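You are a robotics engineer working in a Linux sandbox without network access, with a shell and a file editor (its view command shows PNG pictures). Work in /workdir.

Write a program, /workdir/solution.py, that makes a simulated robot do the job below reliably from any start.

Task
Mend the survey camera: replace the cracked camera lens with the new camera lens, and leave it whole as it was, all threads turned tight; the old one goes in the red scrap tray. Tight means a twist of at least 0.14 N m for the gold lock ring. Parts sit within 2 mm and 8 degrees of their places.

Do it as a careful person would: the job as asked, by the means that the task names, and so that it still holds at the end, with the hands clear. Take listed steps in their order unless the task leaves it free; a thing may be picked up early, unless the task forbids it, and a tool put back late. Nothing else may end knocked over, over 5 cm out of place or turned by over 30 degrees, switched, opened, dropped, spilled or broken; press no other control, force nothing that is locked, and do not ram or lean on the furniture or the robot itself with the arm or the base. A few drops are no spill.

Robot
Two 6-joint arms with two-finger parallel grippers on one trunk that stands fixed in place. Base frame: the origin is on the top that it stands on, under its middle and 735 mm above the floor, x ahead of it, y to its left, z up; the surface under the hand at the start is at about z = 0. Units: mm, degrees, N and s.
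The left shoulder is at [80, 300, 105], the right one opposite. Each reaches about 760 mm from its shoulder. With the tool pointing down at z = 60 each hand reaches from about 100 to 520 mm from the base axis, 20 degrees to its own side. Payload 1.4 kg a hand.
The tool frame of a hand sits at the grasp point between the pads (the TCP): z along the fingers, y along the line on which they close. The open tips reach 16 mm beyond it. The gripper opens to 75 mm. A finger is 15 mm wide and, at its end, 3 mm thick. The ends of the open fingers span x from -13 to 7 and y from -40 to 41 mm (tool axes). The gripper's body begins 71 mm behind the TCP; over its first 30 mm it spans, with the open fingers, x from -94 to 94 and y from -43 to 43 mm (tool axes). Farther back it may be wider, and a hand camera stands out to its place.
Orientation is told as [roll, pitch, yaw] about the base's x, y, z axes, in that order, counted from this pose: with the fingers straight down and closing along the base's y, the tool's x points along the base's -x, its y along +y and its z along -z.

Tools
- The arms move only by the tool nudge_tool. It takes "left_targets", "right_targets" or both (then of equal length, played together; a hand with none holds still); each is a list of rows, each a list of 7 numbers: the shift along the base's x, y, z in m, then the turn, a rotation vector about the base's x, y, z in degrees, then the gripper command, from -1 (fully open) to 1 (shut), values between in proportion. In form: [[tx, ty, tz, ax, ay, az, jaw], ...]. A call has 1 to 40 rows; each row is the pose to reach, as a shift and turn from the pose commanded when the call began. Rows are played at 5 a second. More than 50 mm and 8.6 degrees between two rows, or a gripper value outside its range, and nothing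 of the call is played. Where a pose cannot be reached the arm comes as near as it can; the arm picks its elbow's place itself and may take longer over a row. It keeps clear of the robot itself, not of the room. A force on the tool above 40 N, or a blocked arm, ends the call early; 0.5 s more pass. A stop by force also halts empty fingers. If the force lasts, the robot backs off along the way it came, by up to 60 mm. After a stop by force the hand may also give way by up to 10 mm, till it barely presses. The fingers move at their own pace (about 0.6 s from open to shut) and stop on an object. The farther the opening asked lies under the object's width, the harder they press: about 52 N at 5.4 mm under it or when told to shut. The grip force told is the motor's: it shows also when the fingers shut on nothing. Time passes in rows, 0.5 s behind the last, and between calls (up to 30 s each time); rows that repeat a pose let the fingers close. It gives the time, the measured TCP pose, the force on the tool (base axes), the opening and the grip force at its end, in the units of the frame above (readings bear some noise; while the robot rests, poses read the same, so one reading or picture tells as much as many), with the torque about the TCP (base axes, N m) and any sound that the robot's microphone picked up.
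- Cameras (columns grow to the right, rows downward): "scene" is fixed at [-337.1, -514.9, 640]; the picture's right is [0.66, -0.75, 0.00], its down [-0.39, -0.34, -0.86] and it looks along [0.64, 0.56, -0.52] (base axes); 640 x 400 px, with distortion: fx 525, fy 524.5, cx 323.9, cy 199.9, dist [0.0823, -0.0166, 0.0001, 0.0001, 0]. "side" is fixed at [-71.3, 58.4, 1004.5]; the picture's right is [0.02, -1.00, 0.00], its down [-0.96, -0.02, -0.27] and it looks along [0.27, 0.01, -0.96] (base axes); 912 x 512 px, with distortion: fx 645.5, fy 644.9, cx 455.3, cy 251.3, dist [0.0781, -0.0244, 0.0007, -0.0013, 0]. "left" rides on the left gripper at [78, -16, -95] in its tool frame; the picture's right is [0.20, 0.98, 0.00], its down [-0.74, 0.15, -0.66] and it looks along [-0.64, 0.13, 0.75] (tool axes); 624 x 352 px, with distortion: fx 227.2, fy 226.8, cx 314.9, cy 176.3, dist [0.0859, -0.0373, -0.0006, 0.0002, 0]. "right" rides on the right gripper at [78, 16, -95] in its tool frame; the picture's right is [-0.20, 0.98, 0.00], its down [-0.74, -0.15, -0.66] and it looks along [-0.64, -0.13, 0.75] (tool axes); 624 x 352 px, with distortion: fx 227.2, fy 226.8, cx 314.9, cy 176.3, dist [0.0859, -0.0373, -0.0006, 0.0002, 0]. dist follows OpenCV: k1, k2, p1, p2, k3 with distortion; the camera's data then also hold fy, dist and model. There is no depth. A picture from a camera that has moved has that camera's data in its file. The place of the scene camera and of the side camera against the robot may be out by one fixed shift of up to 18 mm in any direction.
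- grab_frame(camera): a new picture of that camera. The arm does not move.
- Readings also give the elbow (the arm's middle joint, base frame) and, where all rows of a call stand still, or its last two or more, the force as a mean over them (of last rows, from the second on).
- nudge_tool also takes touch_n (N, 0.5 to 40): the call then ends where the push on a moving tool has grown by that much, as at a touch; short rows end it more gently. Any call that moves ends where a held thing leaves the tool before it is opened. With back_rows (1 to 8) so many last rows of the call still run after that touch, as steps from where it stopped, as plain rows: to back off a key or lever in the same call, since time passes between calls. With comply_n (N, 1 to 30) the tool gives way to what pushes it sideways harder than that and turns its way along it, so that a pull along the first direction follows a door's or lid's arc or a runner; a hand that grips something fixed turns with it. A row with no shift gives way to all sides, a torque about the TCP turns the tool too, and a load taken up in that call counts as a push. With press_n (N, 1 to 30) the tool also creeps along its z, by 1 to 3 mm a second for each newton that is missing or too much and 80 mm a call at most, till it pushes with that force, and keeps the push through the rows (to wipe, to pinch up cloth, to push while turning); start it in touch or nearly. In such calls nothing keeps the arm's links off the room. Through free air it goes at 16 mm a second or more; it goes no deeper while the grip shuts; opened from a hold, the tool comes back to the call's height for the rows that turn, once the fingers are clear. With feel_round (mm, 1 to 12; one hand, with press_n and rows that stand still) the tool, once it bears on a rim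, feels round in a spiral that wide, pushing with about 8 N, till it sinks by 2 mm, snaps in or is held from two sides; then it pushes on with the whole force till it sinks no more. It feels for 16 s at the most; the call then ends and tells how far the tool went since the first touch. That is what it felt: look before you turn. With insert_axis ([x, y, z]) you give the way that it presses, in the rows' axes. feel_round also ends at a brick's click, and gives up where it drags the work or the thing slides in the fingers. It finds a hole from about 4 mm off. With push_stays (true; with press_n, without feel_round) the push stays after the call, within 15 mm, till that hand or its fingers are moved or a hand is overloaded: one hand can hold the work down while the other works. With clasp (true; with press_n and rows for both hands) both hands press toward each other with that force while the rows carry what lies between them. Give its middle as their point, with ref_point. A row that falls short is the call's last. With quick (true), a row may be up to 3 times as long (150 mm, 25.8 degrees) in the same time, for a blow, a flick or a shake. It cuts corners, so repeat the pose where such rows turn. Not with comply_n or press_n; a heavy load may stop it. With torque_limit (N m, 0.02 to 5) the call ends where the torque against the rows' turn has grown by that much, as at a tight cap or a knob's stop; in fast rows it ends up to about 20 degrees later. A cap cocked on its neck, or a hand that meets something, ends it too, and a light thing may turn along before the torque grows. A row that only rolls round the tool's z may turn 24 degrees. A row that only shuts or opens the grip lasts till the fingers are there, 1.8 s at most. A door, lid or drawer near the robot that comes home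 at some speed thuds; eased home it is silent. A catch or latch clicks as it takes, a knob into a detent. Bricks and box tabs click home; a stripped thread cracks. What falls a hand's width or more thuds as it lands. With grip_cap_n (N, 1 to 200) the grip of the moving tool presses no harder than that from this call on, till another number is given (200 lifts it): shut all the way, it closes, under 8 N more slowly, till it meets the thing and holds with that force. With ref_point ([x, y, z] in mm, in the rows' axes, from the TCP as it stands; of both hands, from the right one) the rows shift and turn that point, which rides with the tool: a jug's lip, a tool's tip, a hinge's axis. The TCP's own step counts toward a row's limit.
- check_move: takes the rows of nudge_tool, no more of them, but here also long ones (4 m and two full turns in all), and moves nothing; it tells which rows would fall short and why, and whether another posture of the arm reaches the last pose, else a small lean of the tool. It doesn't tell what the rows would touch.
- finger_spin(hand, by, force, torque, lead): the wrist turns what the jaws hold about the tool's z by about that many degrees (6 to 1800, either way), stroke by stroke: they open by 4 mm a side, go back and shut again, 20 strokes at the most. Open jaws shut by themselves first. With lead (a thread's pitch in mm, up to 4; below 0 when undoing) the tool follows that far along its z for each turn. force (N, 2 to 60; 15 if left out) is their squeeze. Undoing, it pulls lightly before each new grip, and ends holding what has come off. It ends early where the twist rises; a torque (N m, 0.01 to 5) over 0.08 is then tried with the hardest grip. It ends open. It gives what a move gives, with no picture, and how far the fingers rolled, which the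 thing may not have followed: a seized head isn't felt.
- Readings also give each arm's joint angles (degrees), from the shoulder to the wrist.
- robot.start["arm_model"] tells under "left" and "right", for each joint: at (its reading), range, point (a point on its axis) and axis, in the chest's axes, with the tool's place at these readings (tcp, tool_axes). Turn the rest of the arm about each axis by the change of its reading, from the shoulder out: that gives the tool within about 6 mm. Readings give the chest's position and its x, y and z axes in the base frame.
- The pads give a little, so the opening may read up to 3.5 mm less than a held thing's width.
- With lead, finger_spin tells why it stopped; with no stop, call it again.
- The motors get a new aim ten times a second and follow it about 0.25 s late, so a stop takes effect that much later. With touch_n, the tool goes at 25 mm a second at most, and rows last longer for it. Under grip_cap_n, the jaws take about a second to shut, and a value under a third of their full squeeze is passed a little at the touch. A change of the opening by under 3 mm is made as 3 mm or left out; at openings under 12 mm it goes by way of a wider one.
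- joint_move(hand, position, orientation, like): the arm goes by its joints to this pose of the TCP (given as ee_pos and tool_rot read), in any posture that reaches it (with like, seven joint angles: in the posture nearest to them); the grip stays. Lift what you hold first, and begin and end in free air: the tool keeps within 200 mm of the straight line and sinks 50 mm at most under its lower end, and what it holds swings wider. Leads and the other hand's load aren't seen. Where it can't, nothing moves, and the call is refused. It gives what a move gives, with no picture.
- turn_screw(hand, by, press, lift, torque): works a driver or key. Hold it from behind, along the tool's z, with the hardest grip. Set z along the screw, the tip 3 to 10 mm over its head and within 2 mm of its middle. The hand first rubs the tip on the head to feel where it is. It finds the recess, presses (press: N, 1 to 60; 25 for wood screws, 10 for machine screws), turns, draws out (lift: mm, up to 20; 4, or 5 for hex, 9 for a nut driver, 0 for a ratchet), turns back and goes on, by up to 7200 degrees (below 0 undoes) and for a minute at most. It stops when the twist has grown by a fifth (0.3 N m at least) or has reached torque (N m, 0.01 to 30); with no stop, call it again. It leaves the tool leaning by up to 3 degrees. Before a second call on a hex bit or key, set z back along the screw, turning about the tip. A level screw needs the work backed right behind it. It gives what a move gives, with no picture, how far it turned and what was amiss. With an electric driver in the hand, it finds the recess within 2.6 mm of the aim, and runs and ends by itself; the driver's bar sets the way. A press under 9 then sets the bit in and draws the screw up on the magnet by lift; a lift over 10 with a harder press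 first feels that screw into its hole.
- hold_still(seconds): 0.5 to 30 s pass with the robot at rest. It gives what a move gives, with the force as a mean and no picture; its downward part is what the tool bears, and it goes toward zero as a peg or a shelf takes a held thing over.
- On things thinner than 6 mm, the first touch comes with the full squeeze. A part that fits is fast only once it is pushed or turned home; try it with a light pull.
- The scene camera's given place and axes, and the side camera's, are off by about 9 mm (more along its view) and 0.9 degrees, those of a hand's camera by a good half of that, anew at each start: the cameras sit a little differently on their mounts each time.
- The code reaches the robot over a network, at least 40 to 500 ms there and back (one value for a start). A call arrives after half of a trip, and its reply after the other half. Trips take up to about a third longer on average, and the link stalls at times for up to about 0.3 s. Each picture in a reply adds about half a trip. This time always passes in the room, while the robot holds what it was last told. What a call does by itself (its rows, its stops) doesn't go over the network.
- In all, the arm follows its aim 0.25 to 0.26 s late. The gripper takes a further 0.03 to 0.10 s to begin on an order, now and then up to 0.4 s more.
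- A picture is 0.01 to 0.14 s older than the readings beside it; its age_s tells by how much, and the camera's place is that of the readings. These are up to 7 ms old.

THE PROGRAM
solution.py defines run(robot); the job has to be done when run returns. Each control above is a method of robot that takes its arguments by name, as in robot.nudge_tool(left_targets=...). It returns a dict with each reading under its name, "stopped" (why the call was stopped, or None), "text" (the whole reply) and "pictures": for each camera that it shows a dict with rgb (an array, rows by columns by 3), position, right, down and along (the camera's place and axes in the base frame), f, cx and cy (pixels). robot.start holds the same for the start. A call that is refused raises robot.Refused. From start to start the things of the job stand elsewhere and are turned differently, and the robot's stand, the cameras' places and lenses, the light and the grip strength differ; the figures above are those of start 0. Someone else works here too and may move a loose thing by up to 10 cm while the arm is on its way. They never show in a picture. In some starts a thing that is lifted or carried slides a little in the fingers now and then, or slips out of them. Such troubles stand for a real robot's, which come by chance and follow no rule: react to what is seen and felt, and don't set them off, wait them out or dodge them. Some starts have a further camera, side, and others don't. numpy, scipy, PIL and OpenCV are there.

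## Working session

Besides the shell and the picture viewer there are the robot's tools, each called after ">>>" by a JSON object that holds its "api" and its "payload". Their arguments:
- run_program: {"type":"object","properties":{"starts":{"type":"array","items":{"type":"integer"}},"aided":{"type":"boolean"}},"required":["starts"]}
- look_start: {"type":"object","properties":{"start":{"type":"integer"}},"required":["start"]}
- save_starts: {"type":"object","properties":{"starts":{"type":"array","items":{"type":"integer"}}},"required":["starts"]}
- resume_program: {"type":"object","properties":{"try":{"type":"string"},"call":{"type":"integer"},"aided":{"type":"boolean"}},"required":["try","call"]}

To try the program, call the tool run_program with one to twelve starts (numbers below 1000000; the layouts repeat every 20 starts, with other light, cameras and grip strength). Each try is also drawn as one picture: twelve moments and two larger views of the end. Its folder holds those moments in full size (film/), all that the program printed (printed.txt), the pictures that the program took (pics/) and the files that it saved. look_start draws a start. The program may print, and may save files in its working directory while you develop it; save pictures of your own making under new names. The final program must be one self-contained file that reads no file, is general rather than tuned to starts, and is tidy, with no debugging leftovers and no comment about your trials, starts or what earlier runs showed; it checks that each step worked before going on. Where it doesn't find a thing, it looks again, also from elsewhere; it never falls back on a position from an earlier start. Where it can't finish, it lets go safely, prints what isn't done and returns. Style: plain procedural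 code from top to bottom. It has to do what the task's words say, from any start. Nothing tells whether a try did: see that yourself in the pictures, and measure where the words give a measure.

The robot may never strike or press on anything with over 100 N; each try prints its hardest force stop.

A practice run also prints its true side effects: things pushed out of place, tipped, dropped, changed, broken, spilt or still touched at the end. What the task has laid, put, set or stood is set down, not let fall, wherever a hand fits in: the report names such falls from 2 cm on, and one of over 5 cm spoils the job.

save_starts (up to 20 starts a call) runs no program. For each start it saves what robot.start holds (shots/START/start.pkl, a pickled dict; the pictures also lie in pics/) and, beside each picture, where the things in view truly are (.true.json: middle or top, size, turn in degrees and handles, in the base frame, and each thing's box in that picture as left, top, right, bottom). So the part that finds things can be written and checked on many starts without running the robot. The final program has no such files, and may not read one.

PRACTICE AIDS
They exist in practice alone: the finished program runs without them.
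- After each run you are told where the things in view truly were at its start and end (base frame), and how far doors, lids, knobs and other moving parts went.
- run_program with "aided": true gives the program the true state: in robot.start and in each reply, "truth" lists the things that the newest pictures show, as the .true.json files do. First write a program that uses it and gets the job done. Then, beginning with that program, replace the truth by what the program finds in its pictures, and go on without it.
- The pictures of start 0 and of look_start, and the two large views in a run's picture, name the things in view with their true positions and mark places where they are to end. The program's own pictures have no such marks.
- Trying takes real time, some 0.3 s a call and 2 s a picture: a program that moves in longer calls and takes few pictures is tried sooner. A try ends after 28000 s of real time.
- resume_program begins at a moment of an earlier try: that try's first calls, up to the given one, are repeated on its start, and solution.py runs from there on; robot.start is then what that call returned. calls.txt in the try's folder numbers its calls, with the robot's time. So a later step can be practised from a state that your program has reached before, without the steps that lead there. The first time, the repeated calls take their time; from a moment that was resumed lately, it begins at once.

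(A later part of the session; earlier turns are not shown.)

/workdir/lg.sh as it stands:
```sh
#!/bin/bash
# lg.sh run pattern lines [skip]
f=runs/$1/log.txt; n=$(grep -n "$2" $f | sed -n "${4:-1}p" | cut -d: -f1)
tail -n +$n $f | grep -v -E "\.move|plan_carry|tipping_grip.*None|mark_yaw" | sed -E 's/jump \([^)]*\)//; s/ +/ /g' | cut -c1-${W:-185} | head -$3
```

```bash
cd /workdir && ./lg.sh 035_start82 "put <.*74.4" 110 | tail -70 | cut -c1-200; grep -n -i "slid\|slip" runs/035_start82/printed.txt | head
```

```text
 303 recover
 307 slide left <[380.5 -0.3 124.9] y-50.1 t16.7> 7 20 -> True
 308 put <[220. -80. 0.] y-20.0 t0.0>
 311 look 49 left sure <[215.2 -81.3 141.7] y-71.3 t16.5> F [-2.3 4.7 -1.8] gap 48.6 gold[216, -84, 131] y118 t16 crack[350, -213, 24] y-109 t0 new[380, 0, 83] y-92 t0
 311 grip change [0. 0. 0. 0. 0. 0.] 0.12
 311 aim <[220. -80. 0.] y-20.0 t0.0> shot -> <[220. -80. 0.] y-20.0 t0.0>
 313 look 50 left sure <[219. -76.4 55.1] y-70.0 t15.7> F [-0.7 0.7 1.5] gap 48.6 gold[220, -78, 44] y120 t17 crack[350, -213, 24] y-109 t0 new[380, 0, 83] y-92 t0
 313 grip change [0. 0. 0. 0. 0. 0.] 0.12
 313 aim <[220. -80. 0.] y-20.0 t0.0> shot -> <[220. -80. 0.] y-20.0 t0.0>
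 316 lower <[220. -80. 0.] y-20.0 t0.0> 0
 317 slide left <[219.7 -79.4 24.1] y-70.0 t16.4> 2.50 9 -> True
 317 slide left <[219.7 -79.4 24.1] y-70.0 t16.4> 5 9 -> True
 320 slide left <[219.7 -79.4 15.1] y-70.0 t16.4> 2.50 5 -> False
 320 -> 0.83
 323 look 51 left sure <[222.8 -83.1 50.5] y-69.8 t17.2> F [-0.3 -0.7 -2.5] gap 67.8 gold[220, -78, 7] y119 t0 crack[350, -213, 24] y-109 t0 new[380, 0, 83] y-92 t0
 323 refit ring shot 4 0 -> <[220.4 -78.7 0. ] y-20.0 t0.0> share 0.97
 325 take ring (left, 16, 290)
 327 look 52 left sure <[220.3 -76.8 143.7] y-69.8 t16.5> F [-2. 4.5 -2.5] gap 67.8 gold[220, -78, 7] y119 t0 crack[350, -213, 24] y-109 t0 new[380, 0, 83] y-92 t0
 327 refit ring shot 12 0 -> <[220.5 -78.9 0. ] y-20.0 t0.0> share 0.93
 329 look 53 left sure <[218.9 -73.8 55.7] y-69.8 t15.4> F [-0.6 -0.6 1.1] gap 67.8 gold[220, -78, 7] y119 t0 crack[350, -213, 24] y-109 t0 new[380, 0, 83] y-92 t0
 329 refit ring shot 5 0 -> <[220.4 -78.7 0. ] y-20.0 t0.0> share 0.98
 332 look 54 left sure <[219.3 -75.1 21.5] y-69.8 t16.0> F [-0.1 0.3 1.8] gap 67.8 gold[220, -78, 7] y119 t0 crack[350, -213, 24] y-109 t0 new[380, 0, 83] y-92 t0
 332 refit ring shot 3 0 -> <[220.3 -78.7 0. ] y-20.0 t0.0> share 0.97
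 335 look 55 left sure <[219.2 -76.1 18.6] y-69.9 t16.0> F [0. 0.3 1.3] gap 48.6 gold[220, -78, 7] y119 t0 crack[350, -213, 24] y-109 t0 new[380, 0, 83] y-92 t0
 338 slide left <[219.2 -76.1 52.6] y-69.9 t16.0> 12 16 -> True
 339 look 56 left sure <[219.2 -76.4 52.9] y-69.9 t16.0> F [ 0.1 1.2 -2.5] gap 48.6 gold[220, -78, 41] y119 t0 crack[350, -213, 24] y-109 t0 new[380, 0, 83] y-92 t0
 339 grip change [-0.8 -0. -1.1 0. -0.1 0. ] 0.98
 340 put <[380.2 -1.1 74.4] y-0.0 t0.0>
 343 look 57 left sure <[377.9 0.3 141.5] y-49.7 t16.2> F [-4.2 2.6 -2.9] gap 48.6 gold[380, -1, 130] y139 t0 crack[350, -213, 24] y-109 t0 new[380, 0, 83] y-92 t0
 343 grip change [-0. 0.1 0.1 0. -0.2 0. ] 0.96
 343 aim <[380.2 -1.1 74.4] y-0.0 t0.0> shot -> <[380.2 -1.1 74.4] y-0.0 t0.0>
 347 look 58 left sure <[378.4 1.5 126.2] y-50.0 t15.7> F [-0.3 -1.8 -2.6] gap 48.6 gold[381, 0, 115] y139 t0 crack[350, -213, 24] y-109 t0 new[380, 0, 83] y-92 t0
 347 grip change [-0. 0.1 -0. -0. 0. -0. ] 0.94
 347 aim <[380.2 -1.1 74.4] y-0.0 t0.0> shot -> <[380.2 -1.1 74.4] y-0.0 t0.0>
 347 lower <[380.2 -1.1 74.4] y-0.0 t0.0> 27.05
 352 slide left <[378. 1.2 116.4] y-49.8 t15.9> 2.50 9 -> True
 356 slide left <[378. 1.2 96.3] y-49.8 t15.9> 5 9 -> True
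 361 slide left <[378. 1.2 87.3] y-49.8 t15.9> 2.50 5 -> False
 361 -> -1.97
 364 look 59 left sure <[381.6 -1.4 123.7] y-49.7 t17.0> F [-3.5 3.2 -2.3] gap 67.5 gold[380, 0, 82] y140 t0 crack[350, -213, 24] y-109 t0 new[380, 0, 83] y-91 t0
 364 refit ring shot 4 3 -> <[379.7 -0.9 75.2] y-0.0 t0.0> share 0.85
 364 screw_down
 366 plan_strokes -> (left, 16, (260, 380))
 368 look 60 left sure <[380.2 1.6 140.4] y-41.0 t15.9> F [-1.2 0.9 0.3] gap 67.5 gold[380, 0, 82] y140 t0 crack[350, -213, 24] y-109 t0 new[380, 0, 83] y-91 t0
 368 refit ring shot 4 3 -> <[380.1 -1.2 74.9] y-0.0 t0.0> share 0.91
 370 look 61 left sure <[375.1 4. 89.7] y-39.6 t14.5> F [ 4.5 -2.6 1.3] gap 67.5 gold[380, 0, 82] y140 t0 crack[350, -213, 24] y-109 t0 new[380, 0, 83] y-91 t0
 371 swing left 59.58 -> (59.13, True)
 372 look 62 left sure <[374.4 -4.6 94.3] y19.8 t14.9> F [-2.6 4.9 -1.5] gap 67.5 gold[380, 0, 82] y140 t0 crack[350, -213, 24] y-109 t0 new[380, 0, 83] y-91 t0
 372 refit ring shot 3 2 -> <[380.1 -1.3 74.6] y-0.0 t0.0> share 0.81
 377 swing left -120 -2.50 -> (119.22, True)
 377 twist_on left -> -0.02
 379 look 63 left sure <[381.4 -0.6 94.1] y-99.5 t16.1> F [ 0.7 -0.4 -0.2] gap 67.8 gold[380, 0, 82] y21 t0 crack[350, -213, 24] y-109 t0 new[380, 0, 83] y-91 t0
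 381 swing left 119.52 -> (118.10, True)
 385 swing left -120 -2.50 -> (118.81, True)
 385 twist_on left -> 0.24
 388 swing left 118.88 -> (118.10, True)
 394 swing left -120 -2.50 -> (119.03, True)
 394 twist_on left -> 0.04
 397 swing left 119.07 -> (117.84, True)
 398 look 64 left sure <[378.3 -0.6 96.7] y19.2 t16.2> F [-0.9 2.3 -1. ] gap 68.0 gold[380, 0, 81] y143 t0 crack[350, -213, 24] y-109 t0 new[380, 0, 83] y-91 t0
 398 refit ring shot 3 2 -> <[380.3 -1.3 73.6] y-0.0 t0.0> share 0.87
 404 swing left -120 -2.50 -> (118.79, True)
 404 twist_on left -> 0.14
 407 swing left 119.17 -> (118.01, True)
 411 swing left -120 -2.50 -> (118.72, True)
 411 twist_on left -> 0.17
 414 swing left 118.99 -> (118.00, True)
 420 swing left -120 -2.50 -> (118.84, True)
 420 twist_on left -> 0.13
 423 swing left 119.22 -> (118.12, True)
```

```bash
cd /workdir && ./lg.sh 035_start82 "take ring" 400 | grep -n "grip change\|take \|put \|EXC" | head -40 | cut -c1-200
```

```text
1: 124 take ring (left, 16, 310)
9: 139 grip change [-0.3 0.1 -0.3 -0. 0.1 -0. ] 0.93
10: 140 put <[220. -80. 0.] y-20.0 t0.0>
12: 143 grip change [-0.2 -0. 0.3 0. -0.1 0. ] 0.71
15: 145 grip change [-0.1 0. 0.2 -0. 0. -0. ] 1.00
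26: 161 take old lens (right, 16, 40)
34: 175 grip change [-0. -0. -0.1 0. 0.5 0. ] 0.53
35: 176 put <[ 351.2 -214.3 4. ] y160.0 t0.0>
37: 178 grip change [-0.3 -0.1 0.2 -0. -0.2 -0. ] 0.71
40: 180 grip change [-0. -0. -0. -0. -0.2 -0. ] 0.67
51: 193 take new lens (left, 16, 0)
61: 206 grip change [ 0.3 -0.2 -0.5 0. 0.9 0. ] 0.68
62: 207 put <[379.7 -0.8 63.4] y-179.9 t0.0>
64: 209 grip change [-0. 0.1 0.1 0. 0. 0. ] 0.76
67: 212 grip change [-0. 0.1 0. -0. -0. -0. ] 0.63
77: 227 take ring (left, 16, 290)
87: 245 grip change [0. 0. 0. 0. 0. 0.] 0.20
88: 246 put <[380.2 -1.1 74.4] y-0.0 t0.0>
90: 249 grip change [0. 0. 0. 0. 0. 0.] 0.18
93: 252 grip change [0. 0. 0. 0. 0. 0.] 0.12
99: 261 EXC put Setback('the ring does not go down to its place')
102: 267 put <[380.2 -1.1 74.4] y-0.0 t0.0>
104: 269 grip change [0. 0. 0. 0. 0. 0.] 0.15
107: 272 grip change [0. 0. 0. 0. 0. 0.] 0.14
113: 283 EXC put Setback('the ring does not go down to its place')
116: 289 put <[380.2 -1.1 74.4] y-0.0 t0.0>
118: 291 grip change [0. 0. 0. 0. 0. 0.] 0.13
121: 294 grip change [0. 0. 0. 0. 0. 0.] 0.13
127: 303 EXC put Setback('the ring does not go down to its place')
130: 308 put <[220. -80. 0.] y-20.0 t0.0>
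132: 311 grip change [0. 0. 0. 0. 0. 0.] 0.12
135: 313 grip change [0. 0. 0. 0. 0. 0.] 0.12
144: 325 take ring (left, 16, 290)
154: 339 grip change [-0.8 -0. -1.1 0. -0.1 0. ] 0.98
155: 340 put <[380.2 -1.1 74.4] y-0.0 t0.0>
157: 343 grip change [-0. 0.1 0.1 0. -0.2 0. ] 0.96
160: 347 grip change [-0. 0.1 -0. -0. 0. -0. ] 0.94
```

```bash
cd /workdir && ./lg.sh 035_start82 "227 take ring" 14 | cut -c1-220; ls runs/035_start82/pics | sed -n 1,200p | tail -50 | tr '\n' ' '; cat src/dev.py | head -80
```

```text
287_left.json 287_left.png 290_left.json 290_left.png 308_left.json 308_left.png 311_left.json 311_left.png 331_left.json 331_left.png 334_left.json 334_left.png 352_left.json 352_left.png 354_left.json 354_left.png 365_left.json 365_left.png 369_left.json 369_left.png 371_left.json 371_left.png 374_left.json 374_left.png 377_left.json 377_left.png 381_left.json 381_left.png 386_left.json 386_left.png 390_left.json 390_left.png 407_left.json 407_left.png 411_left.json 411_left.png 414_left.json 414_left.png 416_left.json 416_left.png 423_left.json 423_left.png 443_left.json 443_left.png 471_left.json 471_left.png 495_left.json 495_left.png 520_left.json 520_left.png 
# ---- dev
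import pickle, time, traceback, functools
np.set_printoptions(suppress=True,precision=2,linewidth=220)
LOG=[]; SHOTS=[]; TEXT=[]; DEPTH=[0]
class Proxy:
    def __init__(s,r): s.r=r; s.start=r.start; s.Refused=r.Refused; s.n=0; s.truth=r.start.get('truth')
    def __getattr__(s,name):
        def f(**k):
            r=getattr(s.r,name)(**k); s.n+=1
            if r.get('truth'): s.truth=r['truth']
            LOG.append(dict(n=s.n,name=name,args=k,reply={a:b for a,b in r.items() if a not in('pictures',)}))
            if name!='grab_frame':
                odd=[l for l in r['text'].split('\n') if not l.startswith(('left_','right_','chest','clock','stops so far','every row','left joints allow','right joints allow','truth'))]
                if odd: say('!!',name,' | '.join(odd)[:300])
            return r
        return f
def fmt(a):
    if isinstance(a,np.ndarray) and a.shape==(4,4):
        if a[2,2]<0: a=a@DOWN
        return '<%s y%.1f t%.1f>'%(a[:3,3].round(1),yaw_of(a),tilt_of(a))
    if isinstance(a,dict) and 'rgb' in a: return 'shot'
    if isinstance(a,np.ndarray) and a.size>9: return 'array%d'%a.size
    if isinstance(a,(tuple,list)): return '('+', '.join(fmt(x) for x in a[:5])+')'
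    if isinstance(a,(float,np.floating)): return '%.2f'%a
    if callable(a): return getattr(a,'__name__','f')
    return str(a)
def say(*a): TEXT.append('%4d '%state['robot'].n+'  '*DEPTH[0]+' '.join(fmt(x) for x in a))
def truth(name):
    for o in state['robot'].truth or []:
        if o['name'].startswith(name): return o
def tstr():
    return ' '.join('%s%s y%s t%s'%(n,[int(v) for v in o['centre']],int(o['yaw']),o['tilt']) for n in('gold','crack','new') for o in [truth(n)] if o)
def traced(name,enter):
    f=globals()[name]
    @functools.wraps(f)
    def g(*a,**k):
        if enter: say(name,*a); DEPTH[0]+=1
        try: r=f(*a,**k)
        except Exception as e:
            if not getattr(e,'told',0): say('EXC',name,repr(e)); e.told=1
            raise
        finally:
            if enter: DEPTH[0]-=1
        if not enter: say(name,*a,'->',r)
        elif r is not None: say(' ->',r)
        return r
    globals()[name]=g
for n in 'survey measure_vise unscrew bring take put put_tipped screw_down recover twist_home view park lower'.split(): traced(n,True)
for n in 'refit mark_yaw plan_carry plan_strokes tipping_grip tipping_spot note_best swing slide aim twist_on'.split(): traced(n,False)
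_f0=find
def find(name):
    if name not in state['things']: say('find',name)
    _f0(name)
_look=look
def look(hand):
    before=tool_pose(hand); s=_look(hand); h=state['held']
    say('look',len(SHOTS),hand,'sure' if s['sure'] else 'UNSURE',tool_pose(hand),'jump',apart(before,tool_pose(hand)),'F',reading(hand,'ft_force'),'gap',reading(hand,'finger_gap'),tstr())
    SHOTS.append(dict(n=state['robot'].n,hand=hand,jpg=cv2.imencode('.png',s['rgb'].astype(np.uint8))[1],**{k:s[k] for k in('pose','focal','centre','dist','sure')},hidden=np.packbits(s['hidden']),mount=state[hand]['mount'],gap=reading(hand,'finger_gap'),read=read_pose(hand),tool=tool_pose(hand),q=state['reply'][hand+'_joint angles'],truth=state['robot'].truth,things={k:v.copy() for k,v in state['things'].items()},tilts=dict(state['tilts']),held=dict(h) if h else None))
    return s
_fit=fit
def fit(shot,guess,outline,*a,**k):
    r=_fit(shot,guess,outline,*a,**k); state['share']=r[1]; return r
_refit=refit
def refit(*a,**k):
    try: return _refit(*a,**k)
    finally: TEXT[-1]+=' share %.2f'%state['share']
_cg=check_grip
def check_grip(shot):
    before=state['held']['grip']; _cg(shot); now=state['held']['grip']
    say('grip change',np.r_[apply(now,(0,0,10))-apply(before,(0,0,10)),twists(now,before)[0,3:]].round(1),state['share'])
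_move=move
def move(hand,poses,*a,**k):
    try: return _move(hand,poses,*a,**k)
    finally:
        LOG[-1]['miss']=twists(tool_pose(hand),poses[-1])[0]
        if VERBOSE: say('  .move',len(poses),poses[-1],'miss',LOG[-1]['miss'].round(1),'F',reading(hand,'ft_force'),'gap',reading(hand,'finger_gap'))
VERBOSE=True
def dump():
    pickle.dump(SHOTS,open('shots.pkl','wb')); pickle.dump(LOG,open('calls.pkl','wb')); open('log.txt','w').write('\n'.join(TEXT)+'\n')tail: invalid number of lines: ‘+’
```

```bash
cd /workdir && cat src/00_head.py src/10_base.py src/20_cam.py src/30_fit.py
```

```text
"""Replace the survey camera's cracked lens.

The lock ring is unscrewed and set aside, the cracked lens goes into the scrap tray, the new lens is
seated with its key in the slot, and the ring is screwed down tight. The hands' cameras guide all
of it: the mat's grid tells where a hand truly is, and the things are measured by their outlines.
Lengths are in mm, angles in degrees, forces in N and torques in N m; a pose is a 4 x 4 matrix.
"""
from contextlib import suppress
from itertools import product

import cv2
import numpy as np
from numpy.linalg import inv, norm
from scipy.optimize import least_squares, minimize
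from scipy.spatial.transform import Rotation

HANDS = ("left", "right")
DOWN = np.diag([-1.0, 1.0, -1.0, 1.0])
FULL_GAP = 75.0
GRID = 50.0
TRAVEL_HEIGHT = 140.0
LEAST_ELBOW = 32.0
YAWS, LEANS = np.arange(0, 360, 10), np.array([0, 8, 16, 24])

LENS_TOP, LENS_RADIUS, GLASS_RADIUS, SPIGOT_RADIUS = 38.1, 14.55, 12.45, 15.6
FLANGE_FOOT, FLANGE_TOP, FLANGE_RADIUS = 13.0, 16.65, 19.0
RING_TOP, RING_RADIUS, BORE_FOOT, BORE_RADIUS = 14.2, 24.5, 11.5, 15.4
COLLAR_TOP, COLLAR_BORE, COLLAR_RADIUS = 78.0, 16.1, 21.0
LENS_SEAT, RING_SEAT, RING_LOOSE = 63.35, 71.85, 74.4
TRAY_FLOOR, TRAY_TOP, PLATE_TOP = 4.0, 30.0, 12.0
THREAD_ANGLE, TIGHT = 1100.0, 0.35

state = {}


class Setback(Exception):
    """A step did not work, but may be tried again."""


class Stuck(Exception):
    """A thing that should lift freely is still held fast."""


class Failed(Exception):
    """A step did not work and could not be put right."""


# ---------------------------------------------------------------- geometry

def frame(place=(0, 0, 0), turn=(0, 0, 0)):
    """4 x 4 pose from a place (mm) and a rotation vector (degrees)."""
    pose = np.eye(4)
    pose[:3, :3] = cv2.Rodrigues(np.radians(np.array(turn, float)))[0]
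    pose[:3, 3] = place
    return pose


def turn_of(pose):
    return Rotation.from_matrix(pose[:3, :3]).as_rotvec(degrees=True)


def yaw_of(pose):
    return np.degrees(np.arctan2(-pose[0, 1], pose[1, 1]))


def tilt_of(pose):
    return np.degrees(np.arccos(np.clip(pose[2, 2], -1, 1)))


def wrap(angle):
    return (angle + 180) % 360 - 180


def upright(place, yaw=0.0):
    return frame(place, (0, 0, yaw))


def shifted(pose, shift):
    return frame(shift) @ pose


def raised(pose, height):
    return shifted(pose, (0, 0, height))


def turned(pose, turn, about):
    """The pose, turned in the room's axes about a point."""
    return frame(about, turn) @ frame(-np.asarray(about)) @ pose


def apply(pose, points):
    return np.asarray(points, float) @ pose[:3, :3].T + pose[:3, 3]


def twists(poses, others):
    """Shift and turn (room axes) that lead from each of the others to each of the poses."""
    poses, others = np.reshape(poses, (-1, 4, 4)), np.reshape(others, (-1, 4, 4))
    turns = Rotation.from_matrix(poses[:, :3, :3] @ others[:, :3, :3].transpose(0, 2, 1))
    return np.c_[poses[:, :3, 3] - others[:, :3, 3], turns.as_rotvec(degrees=True)]


def twisted(poses, changes):
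    """The poses, each shifted and turned about its own origin."""
    poses = np.broadcast_to(poses, (len(changes), 4, 4)).copy()
    poses[:, :3, :3] = Rotation.from_rotvec(changes[:, 3:], degrees=True).as_matrix() @ poses[:, :3, :3]
    poses[:, :3, 3] += changes[:, :3]
    return poses


def apart(pose, other):
    """Distance and angle between two poses."""
    twist = twists(pose, other)[0]
    return norm(twist[:3]), norm(twist[3:])


def beside(pose, other):
    """Level distance between two poses."""
    return norm(pose[:2, 3] - other[:2, 3])


def lattice(*axes):
    return np.stack(np.meshgrid(*axes, indexing="ij"), -1).reshape(-1, len(axes)).astype(float)


def span(half, step):
    return np.arange(-half, half + 1e-6, step)


def circle(radius, z, count=48):
    """Points and tangents of a level circle, counter-clockwise."""
    angle = np.arange(count) * 2 * np.pi / count
    cos, sin = np.cos(angle), np.sin(angle)
    return np.c_[radius * cos, radius * sin, np.full(count, z)], np.c_[-sin, cos, 0 * cos]


def line(start, end, count, inset=0.1):
    """Points and tangents of a straight edge, without its very ends."""
    start, end = np.array(start, float), np.array(end, float)
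    along = np.linspace(inset, 1 - inset, count)[:, None]
    return start + along * (end - start), np.tile((end - start) / norm(end - start), (count, 1))


def joined(edges):
    return np.vstack([e[0] for e in edges]), np.vstack([e[1] for e in edges])


def rectangle(half_x, half_y, z, step, inset=0.1, y=0.0):
    corners = [np.array([sx * half_x, y + sy * half_y, z]) for sx, sy in ((1, -1), (1, 1), (-1, 1), (-1, -1))]
    sides = zip(corners, corners[1:] + corners[:1])
    return joined([line(a, b, max(2, int(norm(b - a) / step)), inset) for a, b in sides])


def drum(radius, low, high):
    return np.vstack([circle(radius, low, 24)[0], circle(radius, high, 24)[0]])


# ---------------------------------------------------------------- pictures

MIXES = {"light": (0.34, 0.33, 0.33), "grey": (1, -0.6, -0.4), "gold": (0.7, 0.3, -1),
         "blue": (-0.5, -0.5, 1), "red": (1, -0.8, -0.2)}


def given_pose(picture):
    pose = frame(picture["position"])
    axes = np.c_[picture["right"], picture["down"], picture["along"]]
    pose[:3, :3] = Rotation.from_matrix(axes).as_matrix()
    return pose


def make_shot(picture, pose):
    """A picture together with its camera's pose and a mask of what the hand hides."""
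    rgb = np.asarray(picture["rgb"], np.float32)
    return {"rgb": rgb, "pose": pose, "hidden": np.zeros(rgb.shape[:2], np.uint8),
            "focal": np.array([picture["f"], picture.get("fy", picture["f"])]),
            "centre": np.array([picture["cx"], picture["cy"]]),
            "dist": np.array(picture.get("dist", np.zeros(5)), float)}


def channel(shot, name):
    """One mix of the colours; a leading minus gives its negative, and a tint is the same in light and shade."""
    if name not in shot:
        image = shot["rgb"] @ np.float32(MIXES[name.lstrip("-").split()[0]]) * (-1 if name[0] == "-" else 1)
        if name.endswith("tint"):
            image *= 100 / (shot["rgb"].mean(axis=2) + 15)
        shot[name] = cv2.GaussianBlur(image, (0, 0), 0.6)
    return shot[name]


def project(shot, points):
    """The pixels at which points in the room show."""
    seen = (points - shot["pose"][:3, 3]) @ shot["pose"][:3, :3]
    depth = np.maximum(seen[..., 2], 1.0)
    x, y = seen[..., 0] / depth, seen[..., 1] / depth
    k1, k2, p1, p2, k3 = shot["dist"]
    r2 = np.minimum(x * x + y * y, 2.6)
    gain = 1 + r2 * (k1 + r2 * (k2 + r2 * k3))
    bent = np.stack([x * gain + 2 * p1 * x * y + p2 * (r2 + 2 * x * x),
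                     y * gain + 2 * p2 * x * y + p1 * (r2 + 2 * y * y)], -1)
    return np.clip(bent * shot["focal"] + shot["centre"], -9999, 9999)


def rays(shot, pixels):
    """Viewing directions of pixels, in the camera's axes."""
    flat = ((pixels - shot["centre"]) / shot["focal"]).reshape(-1, 1, 2)
    flat = cv2.undistortPointsIter(flat, np.eye(3), shot["dist"], None, None, (cv2.TERM_CRITERIA_COUNT, 20, 0))
    return np.c_[flat.reshape(-1, 2), np.ones(len(flat))]


def on_level(pose, directions, z=0.0):
    """Where rays from a camera at this pose meet a level plane."""
    ways = directions @ pose[:3, :3].T
    return pose[:2, 3] + ways[:, :2] * ((z - pose[2, 3]) / np.minimum(ways[:, 2], -1e-3))[:, None]


def sample(image, pixels, outside=0.0):
    """The image's values at pixels, given as an array of any shape."""
    flat = pixels.reshape(-1, 2).astype(np.float32)
    table = np.resize(flat, (len(flat) // 1024 + 1, 1024, 2))
    values = cv2.remap(image, table, None, cv2.INTER_LINEAR, borderMode=cv2.BORDER_CONSTANT, borderValue=outside)
    return values.reshape(-1)[:len(flat)].reshape(pixels.shape[:-1])


def covered(shot, solids, grow=2):
    """Mask of what the hand and these convex solids (point sets) hide."""
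    mask = shot["hidden"].copy()
    for solid in solids:
        hull = cv2.convexHull(np.round(project(shot, solid)).astype(np.int32))
        cv2.fillConvexPoly(mask, hull, 1)
        cv2.polylines(mask, [hull], True, 1, 2 * grow)
    return mask


# ---------------------------------------------------------------- the mat's grid

def mat_pixels(shot):
    red, green, blue = cv2.split(cv2.GaussianBlur(shot["rgb"], (0, 0), 1.0))
    return (green - red > 0.17 * green) & (blue - red > 0.08 * green) & (blue < 1.35 * green) & (green > 45)


def bare(shot, points):
    """Whether the picture shows bare mat at each of these points."""
    if "bare" not in shot:
        mat = (mat_pixels(shot) & (shot["hidden"] == 0)).astype(np.uint8)
        shot["bare"] = cv2.morphologyEx(cv2.medianBlur(mat, 5), cv2.MORPH_OPEN, np.ones((5, 5), np.uint8))
    return sample(shot["bare"], project(shot, points)) > 0


def grid_marks(shot):
    """Pixels on thin bright lines of the mat, with their normals and strengths."""
    smooth = cv2.GaussianBlur(np.log(shot["rgb"] @ np.float32([0.5, 0.35, 0.15]) + 10), (0, 0), 1.1)
    gx, gy, xx, yy, xy = (cv2.Sobel(smooth, -1, a, b) / scale
                          for a, b, scale in ((1, 0, 8), (0, 1, 8), (2, 0, 4), (0, 2, 4), (1, 1, 4)))
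    root = np.sqrt((xx - yy) ** 2 / 4 + xy ** 2)
    across, along = (xx + yy) / 2 - root, (xx + yy) / 2 + root
    angle = 0.5 * np.arctan2(2 * xy, xx - yy) + np.pi / 2
    crest = -(gx * np.cos(angle) + gy * np.sin(angle)) / np.minimum(across, -1e-9)
    strength = -across - np.abs(along)
    mat = (mat_pixels(shot) & (shot["hidden"] == 0)).astype(np.uint8)
    mat = cv2.erode(mat, np.ones((7, 7), np.uint8), borderValue=0)
    rows, cols = np.nonzero((mat > 0) & (np.abs(crest) < 0.6) & (strength > 0))
    best = np.argsort(-strength[rows, cols])[:int(np.clip(mat.sum() // 22, 1, 5000))]
    rows, cols = rows[best], cols[best]
    normals = np.c_[np.cos(angle[rows, cols]), np.sin(angle[rows, cols])]
    return np.c_[cols, rows] + normals * crest[rows, cols, None], normals, strength[rows, cols]


def pose_from_grid(shot, pivot):
    """The camera's true pose, read off the mat's grid near the expected one; None if the grid does not tell."""
    guess = shot["pose"]
    pixels, normals, strength = grid_marks(shot)
    if len(pixels) < 300:
        return None
    marks, aside = rays(shot, pixels), rays(shot, pixels + normals)
    spots = on_level(guess, marks)
    way = on_level(guess, rays(shot, pixels + normals[:, ::-1] * [-1, 1])) - spots
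    angle = np.arctan2(way[:, 1], way[:, 0])
    keep = (np.abs(np.sin(2 * angle)) < 0.6) & (norm(spots - guess[:2, 3], axis=1) < 2.2 * guess[2, 3] + 40)
    axis = (np.abs(np.cos(angle)) > 0.707).astype(int)[keep]
    if min(np.sum(axis == 0), np.sum(axis == 1)) < 80:
        return None
    marks, aside, index = marks[keep], aside[keep], np.arange(len(axis))
    weight = np.minimum(strength[keep], np.percentile(strength[keep], 85)) ** 1.5
    weight /= weight.sum()

    def varied(pose, shift, turn):
        return shifted(turned(pose, turn, pivot), shift)

    def phases(x):
        waves = weight * np.exp(2j * np.pi / GRID * on_level(varied(guess, (0, 0, x[3]), x[:3]), marks)[index, axis])
        return np.array([waves[axis == 0].sum(), waves[axis == 1].sum()])

    def disorder(x):
        return -np.abs(phases(x)).sum() + (x[3] / 150) ** 2

    def misses(x):
        return ((on_level(varied(pose, x[:3], x[3:]), marks)[index, axis] - lines) / pixel)[near]

    best = None
    for first in [(0, 0, 0, 0)] + [(a, b, c, 0) for a in (-3, 3) for b in (-3, 3) for c in (-3, 3)]:
        simplex = first + np.vstack([np.zeros(4), np.diag([1.2, 1.2, 1.2, 5])])
        found = minimize(disorder, first, method="Nelder-Mead",
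                         options={"initial_simplex": simplex, "xatol": 0.05, "fatol": 1e-3})
        if best is None or found.fun < best.fun:
            best = found
        if best.fun < -0.8:
            break
    phase = np.angle(phases(best.x)) * GRID / (2 * np.pi)
    origin = state.get("grid origin", phase)
    pose = varied(guess, (*((origin - phase + GRID / 2) % GRID - GRID / 2), best.x[3]), best.x[:3])
    for scale in (1.5, 0.7, 0.4):
        spots = on_level(pose, marks)[index, axis]
        lines = np.round((spots - origin[axis]) / GRID) * GRID + origin[axis]
        pixel = np.abs(on_level(pose, aside)[index, axis] - spots) + 1e-6
        near = np.abs(spots - lines) < 4 * scale * pixel
        if min(np.sum(near & (axis == 0)), np.sum(near & (axis == 1))) < 50:
            return None
        found = least_squares(misses, np.zeros(6), loss="cauchy", f_scale=scale)
        pose = varied(pose, found.x[:3], found.x[3:])
    spread = np.sqrt(np.diag(inv(found.jac.T @ found.jac + 1e-9 * np.eye(6))))
    if weight[near].sum() < 0.5 or spread[:3].max() > 1.0 or norm(turn_of(pose @ inv(guess))) > 12:
        return None
    state["grid origin"] = origin
    return pose


# ---------------------------------------------------------------- how loose things rest
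# A thing's kind is its sort and its tilt. Its pose is that of a level frame under its waist; its top tilts toward x.

SOLIDS = {"ring": [drum(RING_RADIUS, 0, RING_TOP)],
          "lens": [drum(SPIGOT_RADIUS, 0, FLANGE_FOOT), drum(FLANGE_RADIUS, FLANGE_FOOT, FLANGE_TOP),
                   drum(LENS_RADIUS, FLANGE_TOP, LENS_TOP)]}
WAISTS = {"ring": RING_TOP / 2, "lens": (FLANGE_FOOT + FLANGE_TOP) / 2}
# The tilts at which a thing rests by itself, and those to try where it has something to lean on.
STABLE = {"ring": (0, 90, 180), "lens": (0, 75, 103, 180)}
LEANING = {"ring": (22, 45, 68, 112, 135, 158), "lens": (25, 55, 89, 128, 155)}


def sort_of(name):
    return name.split()[-1]


def kind_of(name):
    return sort_of(name), state["tilts"].get(name, 0)


def fallen(name):
    return kind_of(name)[1] > 0


def leaning(sort, tilt):
    return tilt not in STABLE.get(sort, (0,))


def pointing(sort, tilt):
    """Whether a kind's outline changes with its yaw."""
    return sort == "tray" or 0 < tilt < 180


def rest(sort, tilt):
    """A thing's own frame in its level one."""
    pose = frame(turn=(0, tilt, 0)) @ frame((0, 0, -WAISTS[sort]))
    return raised(pose, -apply(pose, np.vstack(SOLIDS[sort]))[:, 2].min())


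def waist(sort, tilt):
    """The middle of a thing's widest part, in its level frame."""
    return apply(rest(sort, tilt), (0, 0, WAISTS[sort]))


def solids_of(name, pose):
    return [apply(pose @ rest(*kind_of(name)), solid) for solid in SOLIDS[sort_of(name)]]


# ---------------------------------------------------------------- outlines of the things
# An outline is a list of (colour mix, points, tangents, solids that may hide them), in the thing's own frame.
# Seen from outside, the mix is higher to the left of each tangent.

def facing(edge, eye, sign, least=0.0):
    """The part of a level, counter-clockwise edge on the eye's side (sign 1) or on the far side (sign -1)."""
    points, tangents = edge
    ways = (eye - points)[:, :2]
    keep = sign * np.sum(ways * tangents[:, 1::-1] * [1, -1], axis=1) > least * norm(ways, axis=1)
    return points[keep], tangents[keep]


def flanks(radius, low, high, eye, count):
    """The two straight edges of an upright cylinder's silhouette."""
    bearing = np.arctan2(eye[1], eye[0])
    half = np.arccos(radius / max(np.hypot(eye[0], eye[1]), radius + 1e-3))
    ends = [(radius * np.cos(bearing + s * half), radius * np.sin(bearing + s * half)) for s in (1, -1)]
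    return joined([line((*ends[0], low), (*ends[0], high), count), line((*ends[1], high), (*ends[1], low), count)])


def finger_outline(gap):
    edges = []
    for side in (1, -1):
        corners = [(7.3, 20.26, -42), (7.05, 7.52, -10.8), (6.82, 2.87, 16.37), (6.82, 0, 16.37),
                   (-6.33, 0, 15.92), (-50.43, 2.27, -35)]
        corners = [(x, side * (y + gap / 2), z) for x, y, z in corners]
        for a, b, count, inset in zip(corners, corners[1:], (12, 12, 3, 5, 16), (0.1, 0.12, 0.3, 0.2, 0.06)):
            edges.append(line(a, b, count, inset) if side > 0 else line(b, a, count, inset))
    return [("-light", *joined(edges), [])]


def hand_solids(gap):
    """The fingers and the gripper's body, in the tool's frame."""
    tip = [(7, 0, 16.5), (7, 3, 16.5), (-6.5, 0, 16), (-6.5, 3, 16), (7, 0, -11), (7, 7.7, -11), (-30, 0, -11)]
    root = [(7, 0, -11), (7, 7.7, -11), (-30, 0, -11), (8, 0, -72), (8, 33, -72), (-80, 0, -72), (8, 24, -48)]
    fingers = [(np.array(part) + [0, gap / 2, 0]) * [1, side, 1] for part in (tip, root) for side in (1, -1)]
    return fingers + [lattice((-90, 10), (-60, 60), (-68, -85))]


def lens_outline(eye):
    return [("blue", *facing(circle(GLASS_RADIUS, LENS_TOP - 2.1, 60), eye, -1), []),
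            ("blue", *facing(circle(GLASS_RADIUS, LENS_TOP, 60), eye, 1), []),
            ("-light", *facing(circle(LENS_RADIUS, LENS_TOP, 60), eye, -1), []),
            ("-light", *flanks(LENS_RADIUS, FLANGE_TOP + 2, LENS_TOP, eye, 8), []),
            ("-light", *facing(circle(FLANGE_RADIUS, FLANGE_TOP, 60), eye, 1, 0.4), [])]


def free_lens_outline(eye):
    flange = drum(FLANGE_RADIUS, FLANGE_FOOT, FLANGE_TOP)
    return lens_outline(eye) + [("light", *facing(circle(FLANGE_RADIUS, FLANGE_FOOT, 72), eye, 1, 0.55), []),
                                ("-light", *facing(circle(SPIGOT_RADIUS, 0, 72), eye, 1), [flange])]


def ring_outline(eye):
    top, lens = circle(RING_RADIUS, RING_TOP, 80), drum(LENS_RADIUS, RING_TOP, LENS_SEAT + LENS_TOP - RING_SEAT)
    return [("gold", *facing(top, eye, -1), [lens]),
            ("red", *facing(top, eye, 1), []),
            ("gold", *facing(circle(RING_RADIUS - 0.5, 0, 80), eye, 1), []),
            ("gold", *flanks(RING_RADIUS, 0, RING_TOP, eye, 5), [])]


def free_ring_outline(eye):
    bore = facing(circle(BORE_RADIUS, RING_TOP, 60), eye, 1)
    return [(mix, points, tangents, []) for mix, points, tangents, _ in ring_outline(eye)] + [("-gold", *bore, [])]


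def silhouette_end(radius, z, eye, side):
    """The curved edge of a cylinder's silhouette at its top (side 1) or foot (side -1), seen from anywhere."""
    over = np.sign(eye[2] - z)
    points, tangents = facing(circle(radius, z, 60), eye, -over * side)
    return points, over * tangents


def fallen_lens_outline(eye):
    flange = drum(FLANGE_RADIUS, FLANGE_FOOT, FLANGE_TOP)
    barrel = flanks(LENS_RADIUS, FLANGE_TOP + 2, LENS_TOP, eye, 10), silhouette_end(LENS_RADIUS, LENS_TOP, eye, 1)
    spigot = flanks(SPIGOT_RADIUS, 0, FLANGE_FOOT - 2, eye, 6), silhouette_end(SPIGOT_RADIUS, 0, eye, -1)
    return [("-light", *joined(barrel), [flange] if eye[2] < FLANGE_TOP else []),
            ("-light", *joined(spigot), [flange] if eye[2] > FLANGE_FOOT else []),
            ("light", *facing(circle(FLANGE_RADIUS, FLANGE_FOOT, 60), eye, 1, 0.6), []),
            ("-light", *facing(circle(FLANGE_RADIUS, FLANGE_TOP, 60), eye, 1, 0.6), [])]


def fallen_ring_outline(eye):
    """The ring's silhouette, and the edge of what can be seen through it."""
    ends = [silhouette_end(RING_RADIUS, z, eye, side) for z, side in ((RING_TOP, 1), (0, -1))]
    openings = ((BORE_RADIUS + 0.2, RING_TOP), (BORE_RADIUS + 0.2, BORE_FOOT), (COLLAR_RADIUS, 0))
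    points, tangents = joined([circle(radius, z, 60) for radius, z in openings])
    slopes = (points - eye)[:, :2] / ((points - eye)[:, 2:] + 1e-9)
    clear = np.all([norm(points[:, :2] + slopes * (z - points[:, 2:]), axis=1) < radius + 0.01
                    for radius, z in openings], axis=0)
    return [("gold tint", *joined(ends + [flanks(RING_RADIUS, 0, RING_TOP, eye, 8)]), []),
            ("-gold tint", points[clear], np.sign(eye[2]) * tangents[clear], [])]


def moved(outline, pose):
    """The outline of a thing that stands at a pose in another frame."""
    return lambda eye: [(mix, apply(pose, points), tangents @ pose[:3, :3].T, [apply(pose, solid) for solid in solids])
                        for mix, points, tangents, solids in outline(apply(inv(pose), eye))]


def collar_outline(eye):
    return [("-light", *circle(COLLAR_BORE, COLLAR_TOP, 60), []), ("light", *circle(COLLAR_RADIUS, COLLAR_TOP, 80), [])]


def tray_outline(eye):
    return [("red", *facing(rectangle(64.7, 49.6, TRAY_TOP, 4, 0.12), eye, -1), []),
            ("red", *facing(rectangle(63.8, 49.3, 0.5, 10, 0.12), eye, 1), [])]


def vise_outline(eye):
    body = lattice((-33, 33), (-39, 39), (12, 58))
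    tower = drum(RING_RADIUS + 1, 58, LENS_SEAT + LENS_TOP)
    jaws = [lattice((-30, 30), (y - 9, y + 9), (12, 44)) for y in (-49, 49)]
    screw = lattice((-16, 16), (-120, -58), (12, 44))
    return [("grey", *facing(rectangle(59.67, 99.67, 11.75, 5), eye, -1), [body, tower, screw] + jaws),
            ("grey", *facing(rectangle(59.9, 99.9, 0.3, 5), eye, 1), [screw]),
            ("light", *rectangle(29.3, 8.28, 44.2, 4, 0.15, 48.93), [body, tower]),
            ("light", *rectangle(29.3, 8.28, 44.2, 4, 0.15, -48.93), [body, tower])]


# ---------------------------------------------------------------- fitting outlines to a picture

def visible_edges(shot, pose, outline, solids=()):
    """Per colour mix: the unhidden points of an outline at this pose, their pixels and outward normals."""
    parts = []
    height, width = shot["hidden"].shape
    for mix, points, tangents, own in outline(apply(inv(pose), shot["pose"][:3, 3])):
        if len(points) == 0:
            continue
        pixels = project(shot, apply(pose, points))
        way = project(shot, apply(pose, points + 0.1 * tangents)) - pixels
        normals = way[:, ::-1] * [-1, 1] / (norm(way, axis=1, keepdims=True) + 1e-9)
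        mask = covered(shot, [apply(pose, solid) for solid in own] + list(solids))
        keep = (sample(mask, pixels, 1) == 0) & np.all((pixels > 4) & (pixels < [width - 5, height - 5]), axis=1)
        if keep.any():
            parts.append((mix, points[keep], pixels[keep], normals[keep]))
    return parts


def nearest_edges(image, pixels, normals, reach):
    """Along each normal, how far off the best falling edge lies, and its strength."""
    steps = span(reach + 1, 0.5)
    across, along = steps[None, :, None] * normals[:, None], normals[:, ::-1] * [-1, 1]
    profile = sum(sample(image, (pixels + k * along)[:, None] + across, np.nan) for k in (-1, 0, 1))
    fall = np.nan_to_num(profile[:, :-2] - profile[:, 2:]) / 3
    peak = (fall[:, 1:-1] >= fall[:, 2:]) & (fall[:, 1:-1] >= fall[:, :-2])
    score = np.where(peak, fall[:, 1:-1], 0) * np.exp(-0.5 * (steps[2:-2] / reach) ** 2)
    best, index = score.argmax(axis=1) + 1, np.arange(len(pixels))
    before, top, after = (fall[index, best + k] for k in (-1, 0, 1))
    fine = 0.25 * np.clip((before - after) / np.minimum(before - 2 * top + after, -1e-6), -1, 1)
    return steps[best + 1] + fine, np.where(score.max(axis=1) > 0, top, 0)


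def edge_scores(shot, pose, outline, shifts, solids=()):
    """How well an outline lies on edges under each of the shifts."""
    score = np.zeros(len(shifts))
    for mix, points, _, normals in visible_edges(shot, pose, outline, solids):
        image = cv2.GaussianBlur(channel(shot, mix), (0, 0), 1.0)
        pixels = project(shot, apply(pose, points)[None] + shifts[:, None])
        falls = sample(image, pixels - 1.5 * normals) - sample(image, pixels + 1.5 * normals)
        score += np.clip(falls, -20, 20).sum(axis=1)
    return score


def best_shift(shot, poses, outline, shifts, solids=()):
    """Of one or more poses under each of the shifts, the one where an outline lies best on edges."""
    poses = np.reshape(poses, (-1, 4, 4))
    scores = np.array([edge_scores(shot, pose, outline, shifts, solids) for pose in poses])
    pose, shift = np.unravel_index(scores.argmax(), scores.shape)
    return shifted(poses[pose], shifts[shift])


def fit(shot, guess, outline, leeway, solids=(), pivot=(0, 0, 0), reaches=(4, 2.5, 1.5)):
    """Fit an outline to the picture's edges; gives the pose and the share of the outline that lies on edges.

    leeway: how far the guess may be out, along and about the thing's own axes at the pivot (0 holds it).
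    """
    leeway, pivot = np.array(leeway, float), np.array(pivot, float)
    free = leeway > 0
    x, share = np.zeros(free.sum()), 0.0

    def placed(x):
        change = np.zeros(6)
        change[free] = x
        return guess @ frame(pivot + change[:3], change[3:]) @ frame(-pivot)

    for reach in reaches:
        parts = visible_edges(shot, placed(x), outline, solids)
        if sum(len(part[1]) for part in parts) < 15:
            return placed(x), 0.0
        points, pixels, normals = (np.vstack([part[k] for part in parts]) for k in (1, 2, 3))
        offset, strength = np.hstack([nearest_edges(channel(shot, part[0]), part[2], part[3], reach) for part in parts])
        hits, weight = pixels + normals * offset[:, None], np.clip((strength - 2) / 5, 0, 1)

        def misses(x):
            return np.sum((project(shot, apply(placed(x), points)) - hits) * normals, axis=1)

        def cost(x):
            miss = misses(x) / (0.25 * reach)
            return np.r_[weight * np.sign(miss) * np.sqrt(np.log1p(miss ** 2)), x / leeway[free]]

        x = least_squares(cost, x, max_nfev=25).x
        share = np.mean((np.abs(misses(x)) < 0.8) & (weight > 0.3))
    return placed(x), share
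```

```bash
cd /workdir && grep -n " 227 " runs/035_start82/log.txt; awk '$1>=227 && $1<=249' runs/035_start82/log.txt | cut -c1-230
```

```text
304: 227   take ring (left, 16, 290)
 227   take ring (left, 16, 290)
 229       .move 25 <[218.  -74.9 140. ] y-70.0 t16.0> miss [-2.1 -1.8  0.2 -0.3  0.5 -0.2] F [-3.1  4.8 -3.4] gap 67.8
 230     look 38 left sure <[215.7 -76.9 138.4] y-70.4 t16.2> jump (1.78, 0.27) F [-3.1  4.8 -3.4] gap 67.8 gold[219, -77, 7] y117 t0 crack[350, -213, 24] y-109 t0 new[380, 0, 83] y-92 t0
 230     refit ring shot 12 0 -> <[219.1 -77.7   0. ] y-20.0 t0.0> share 0.93
 231       .move 1 <[218.1 -75.   54.7] y-70.0 t16.0> miss [-2.3  2.8 -1.4  0.7  0.3  0.1] F [0.1 0.1 1.2] gap 67.8
 232     look 39 left sure <[216.3 -72.7  53.7] y-70.1 t15.2> jump (0.77, 0.16) F [0.1 0.1 1.2] gap 67.8 gold[219, -77, 7] y117 t0 crack[350, -213, 24] y-109 t0 new[380, 0, 83] y-92 t0
 232     refit ring shot 5 0 -> <[219.  -77.6   0. ] y-20.0 t0.0> share 0.98
 233       .move 1 <[218.  -74.9  53.7] y-70.0 t16.0> miss [ 0.4 -0.1  0.   0.2 -0.2 -0. ] F [-1.1  1.7 -0.5] gap 67.8
 234       .move 1 <[218.  -74.9  19.7] y-70.0 t16.0> miss [ 1.6  0.3  1.7 -0.2 -0.2  0.2] F [-0.7  0.2  1.3] gap 67.8
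 235     look 40 left sure <[219.7 -73.7  21.5] y-69.7 t16.3> jump (0.88, 0.16) F [-0.7  0.2  1.3] gap 67.8 gold[219, -77, 7] y117 t0 crack[350, -213, 24] y-109 t0 new[380, 0, 83] y-92 t0
 235     refit ring shot 3 0 -> <[218.9 -77.5   0. ] y-20.0 t0.0> share 0.97
 236       .move 1 <[217.9 -74.8  19.7] y-70.0 t16.0> miss [ 1.1  0.8 -1.3  0.2 -0.1  0.2] F [-0.1  1.   2.5] gap 67.8
 237       .move 1 <[217.9 -74.8  19.7] y-70.0 t16.0> miss [ 0.1  0.2 -1.1  0.2 -0.1  0.1] F [-0.8  2.  -0.2] gap 67.8
 238       .move 1 <[217.9 -74.8  19.7] y-70.0 t16.0> miss [ 0.7 -2.1  1.3 -0.3 -0.2 -0. ] F [ 1.2 -0.7  0.7] gap 67.8
 239       .move 1 <[218.5 -77.   21.1] y-70.0 t16.4> miss [-0.6  0.7 -0.9  0.2  0.1  0.1] F [-0.5  2.  -0.4] gap 48.8
 240     look 41 left sure <[219.9 -74.8  19.7] y-69.7 t16.0> jump (2.49, 0.30) F [-0.5  2.  -0.4] gap 48.8 gold[221, -78, 8] y118 t0 crack[350, -213, 24] y-109 t0 new[380, 0, 83] y-92 t0
 241       .move 1 <[219.9 -74.8  31.7] y-69.7 t16.0> miss [-0.  -1.9 -2.4 -0.1 -0.  -0.1] F [ 0.5 -0.7 -3. ] gap 48.8
 242       .move 1 <[219.9 -74.8  41.3] y-69.7 t16.0> miss [ 0.5  0.3 -0.6 -0.1  0.1 -0. ] F [ 0.5 -0.6 -2.6] gap 48.8
 243       .move 1 <[219.9 -74.8  52.8] y-69.7 t16.0> miss [ 0.8 -0.3 -0.1 -0.2  0.  -0. ] F [-0.1  0.3 -2.5] gap 48.8
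 244       .move 1 <[219.9 -74.8  53.7] y-69.7 t16.0> miss [ 0.4  1.   0.6 -0.   0.1 -0. ] F [ 0.8 -1.2 -1.8] gap 48.8
 244     slide left <[219.9 -74.8  53.7] y-69.7 t16.0> 12 16 -> True
 245     look 42 left sure <[219.3 -74.4  53.6] y-69.7 t15.9> jump (1.40, 0.12) F [ 0.8 -1.2 -1.8] gap 48.8 gold[221, -77, 42] y118 t0 crack[350, -213, 24] y-109 t0 new[380, 0, 83] y-92 t0
 245     grip change [0. 0. 0. 0. 0. 0.] 0.20
 245   plan_carry ring ([380.23  -1.15  74.4 ]) array36 -> ((left, 16, 290), <[380.2  -1.1  74.4] y-0.0 t0.0>, True)
 246   put <[380.2  -1.1  74.4] y-0.0 t0.0>
 248       .move 20 <[379.8  -0.7 140. ] y-50.0 t16.4> miss [-1.8 -0.8  3.5 -0.2 -0.1  0.5] F [-4.8  4.1 -3.2] gap 48.8
 249     look 43 left sure <[376.8  -2.4 145.2] y-49.6 t16.8> jump (2.29, 0.24) F [-4.8  4.1 -3.2] gap 48.8 gold[380, -5, 134] y138 t1 crack[350, -213, 24] y-109 t0 new[380, 0, 83] y-92 t0
 249     grip change [0. 0. 0. 0. 0. 0.] 0.18
 249     aim <[380.2  -1.1  74.4] y-0.0 t0.0> shot -> <[380.2  -1.1  74.4] y-0.0 t0.0>
```

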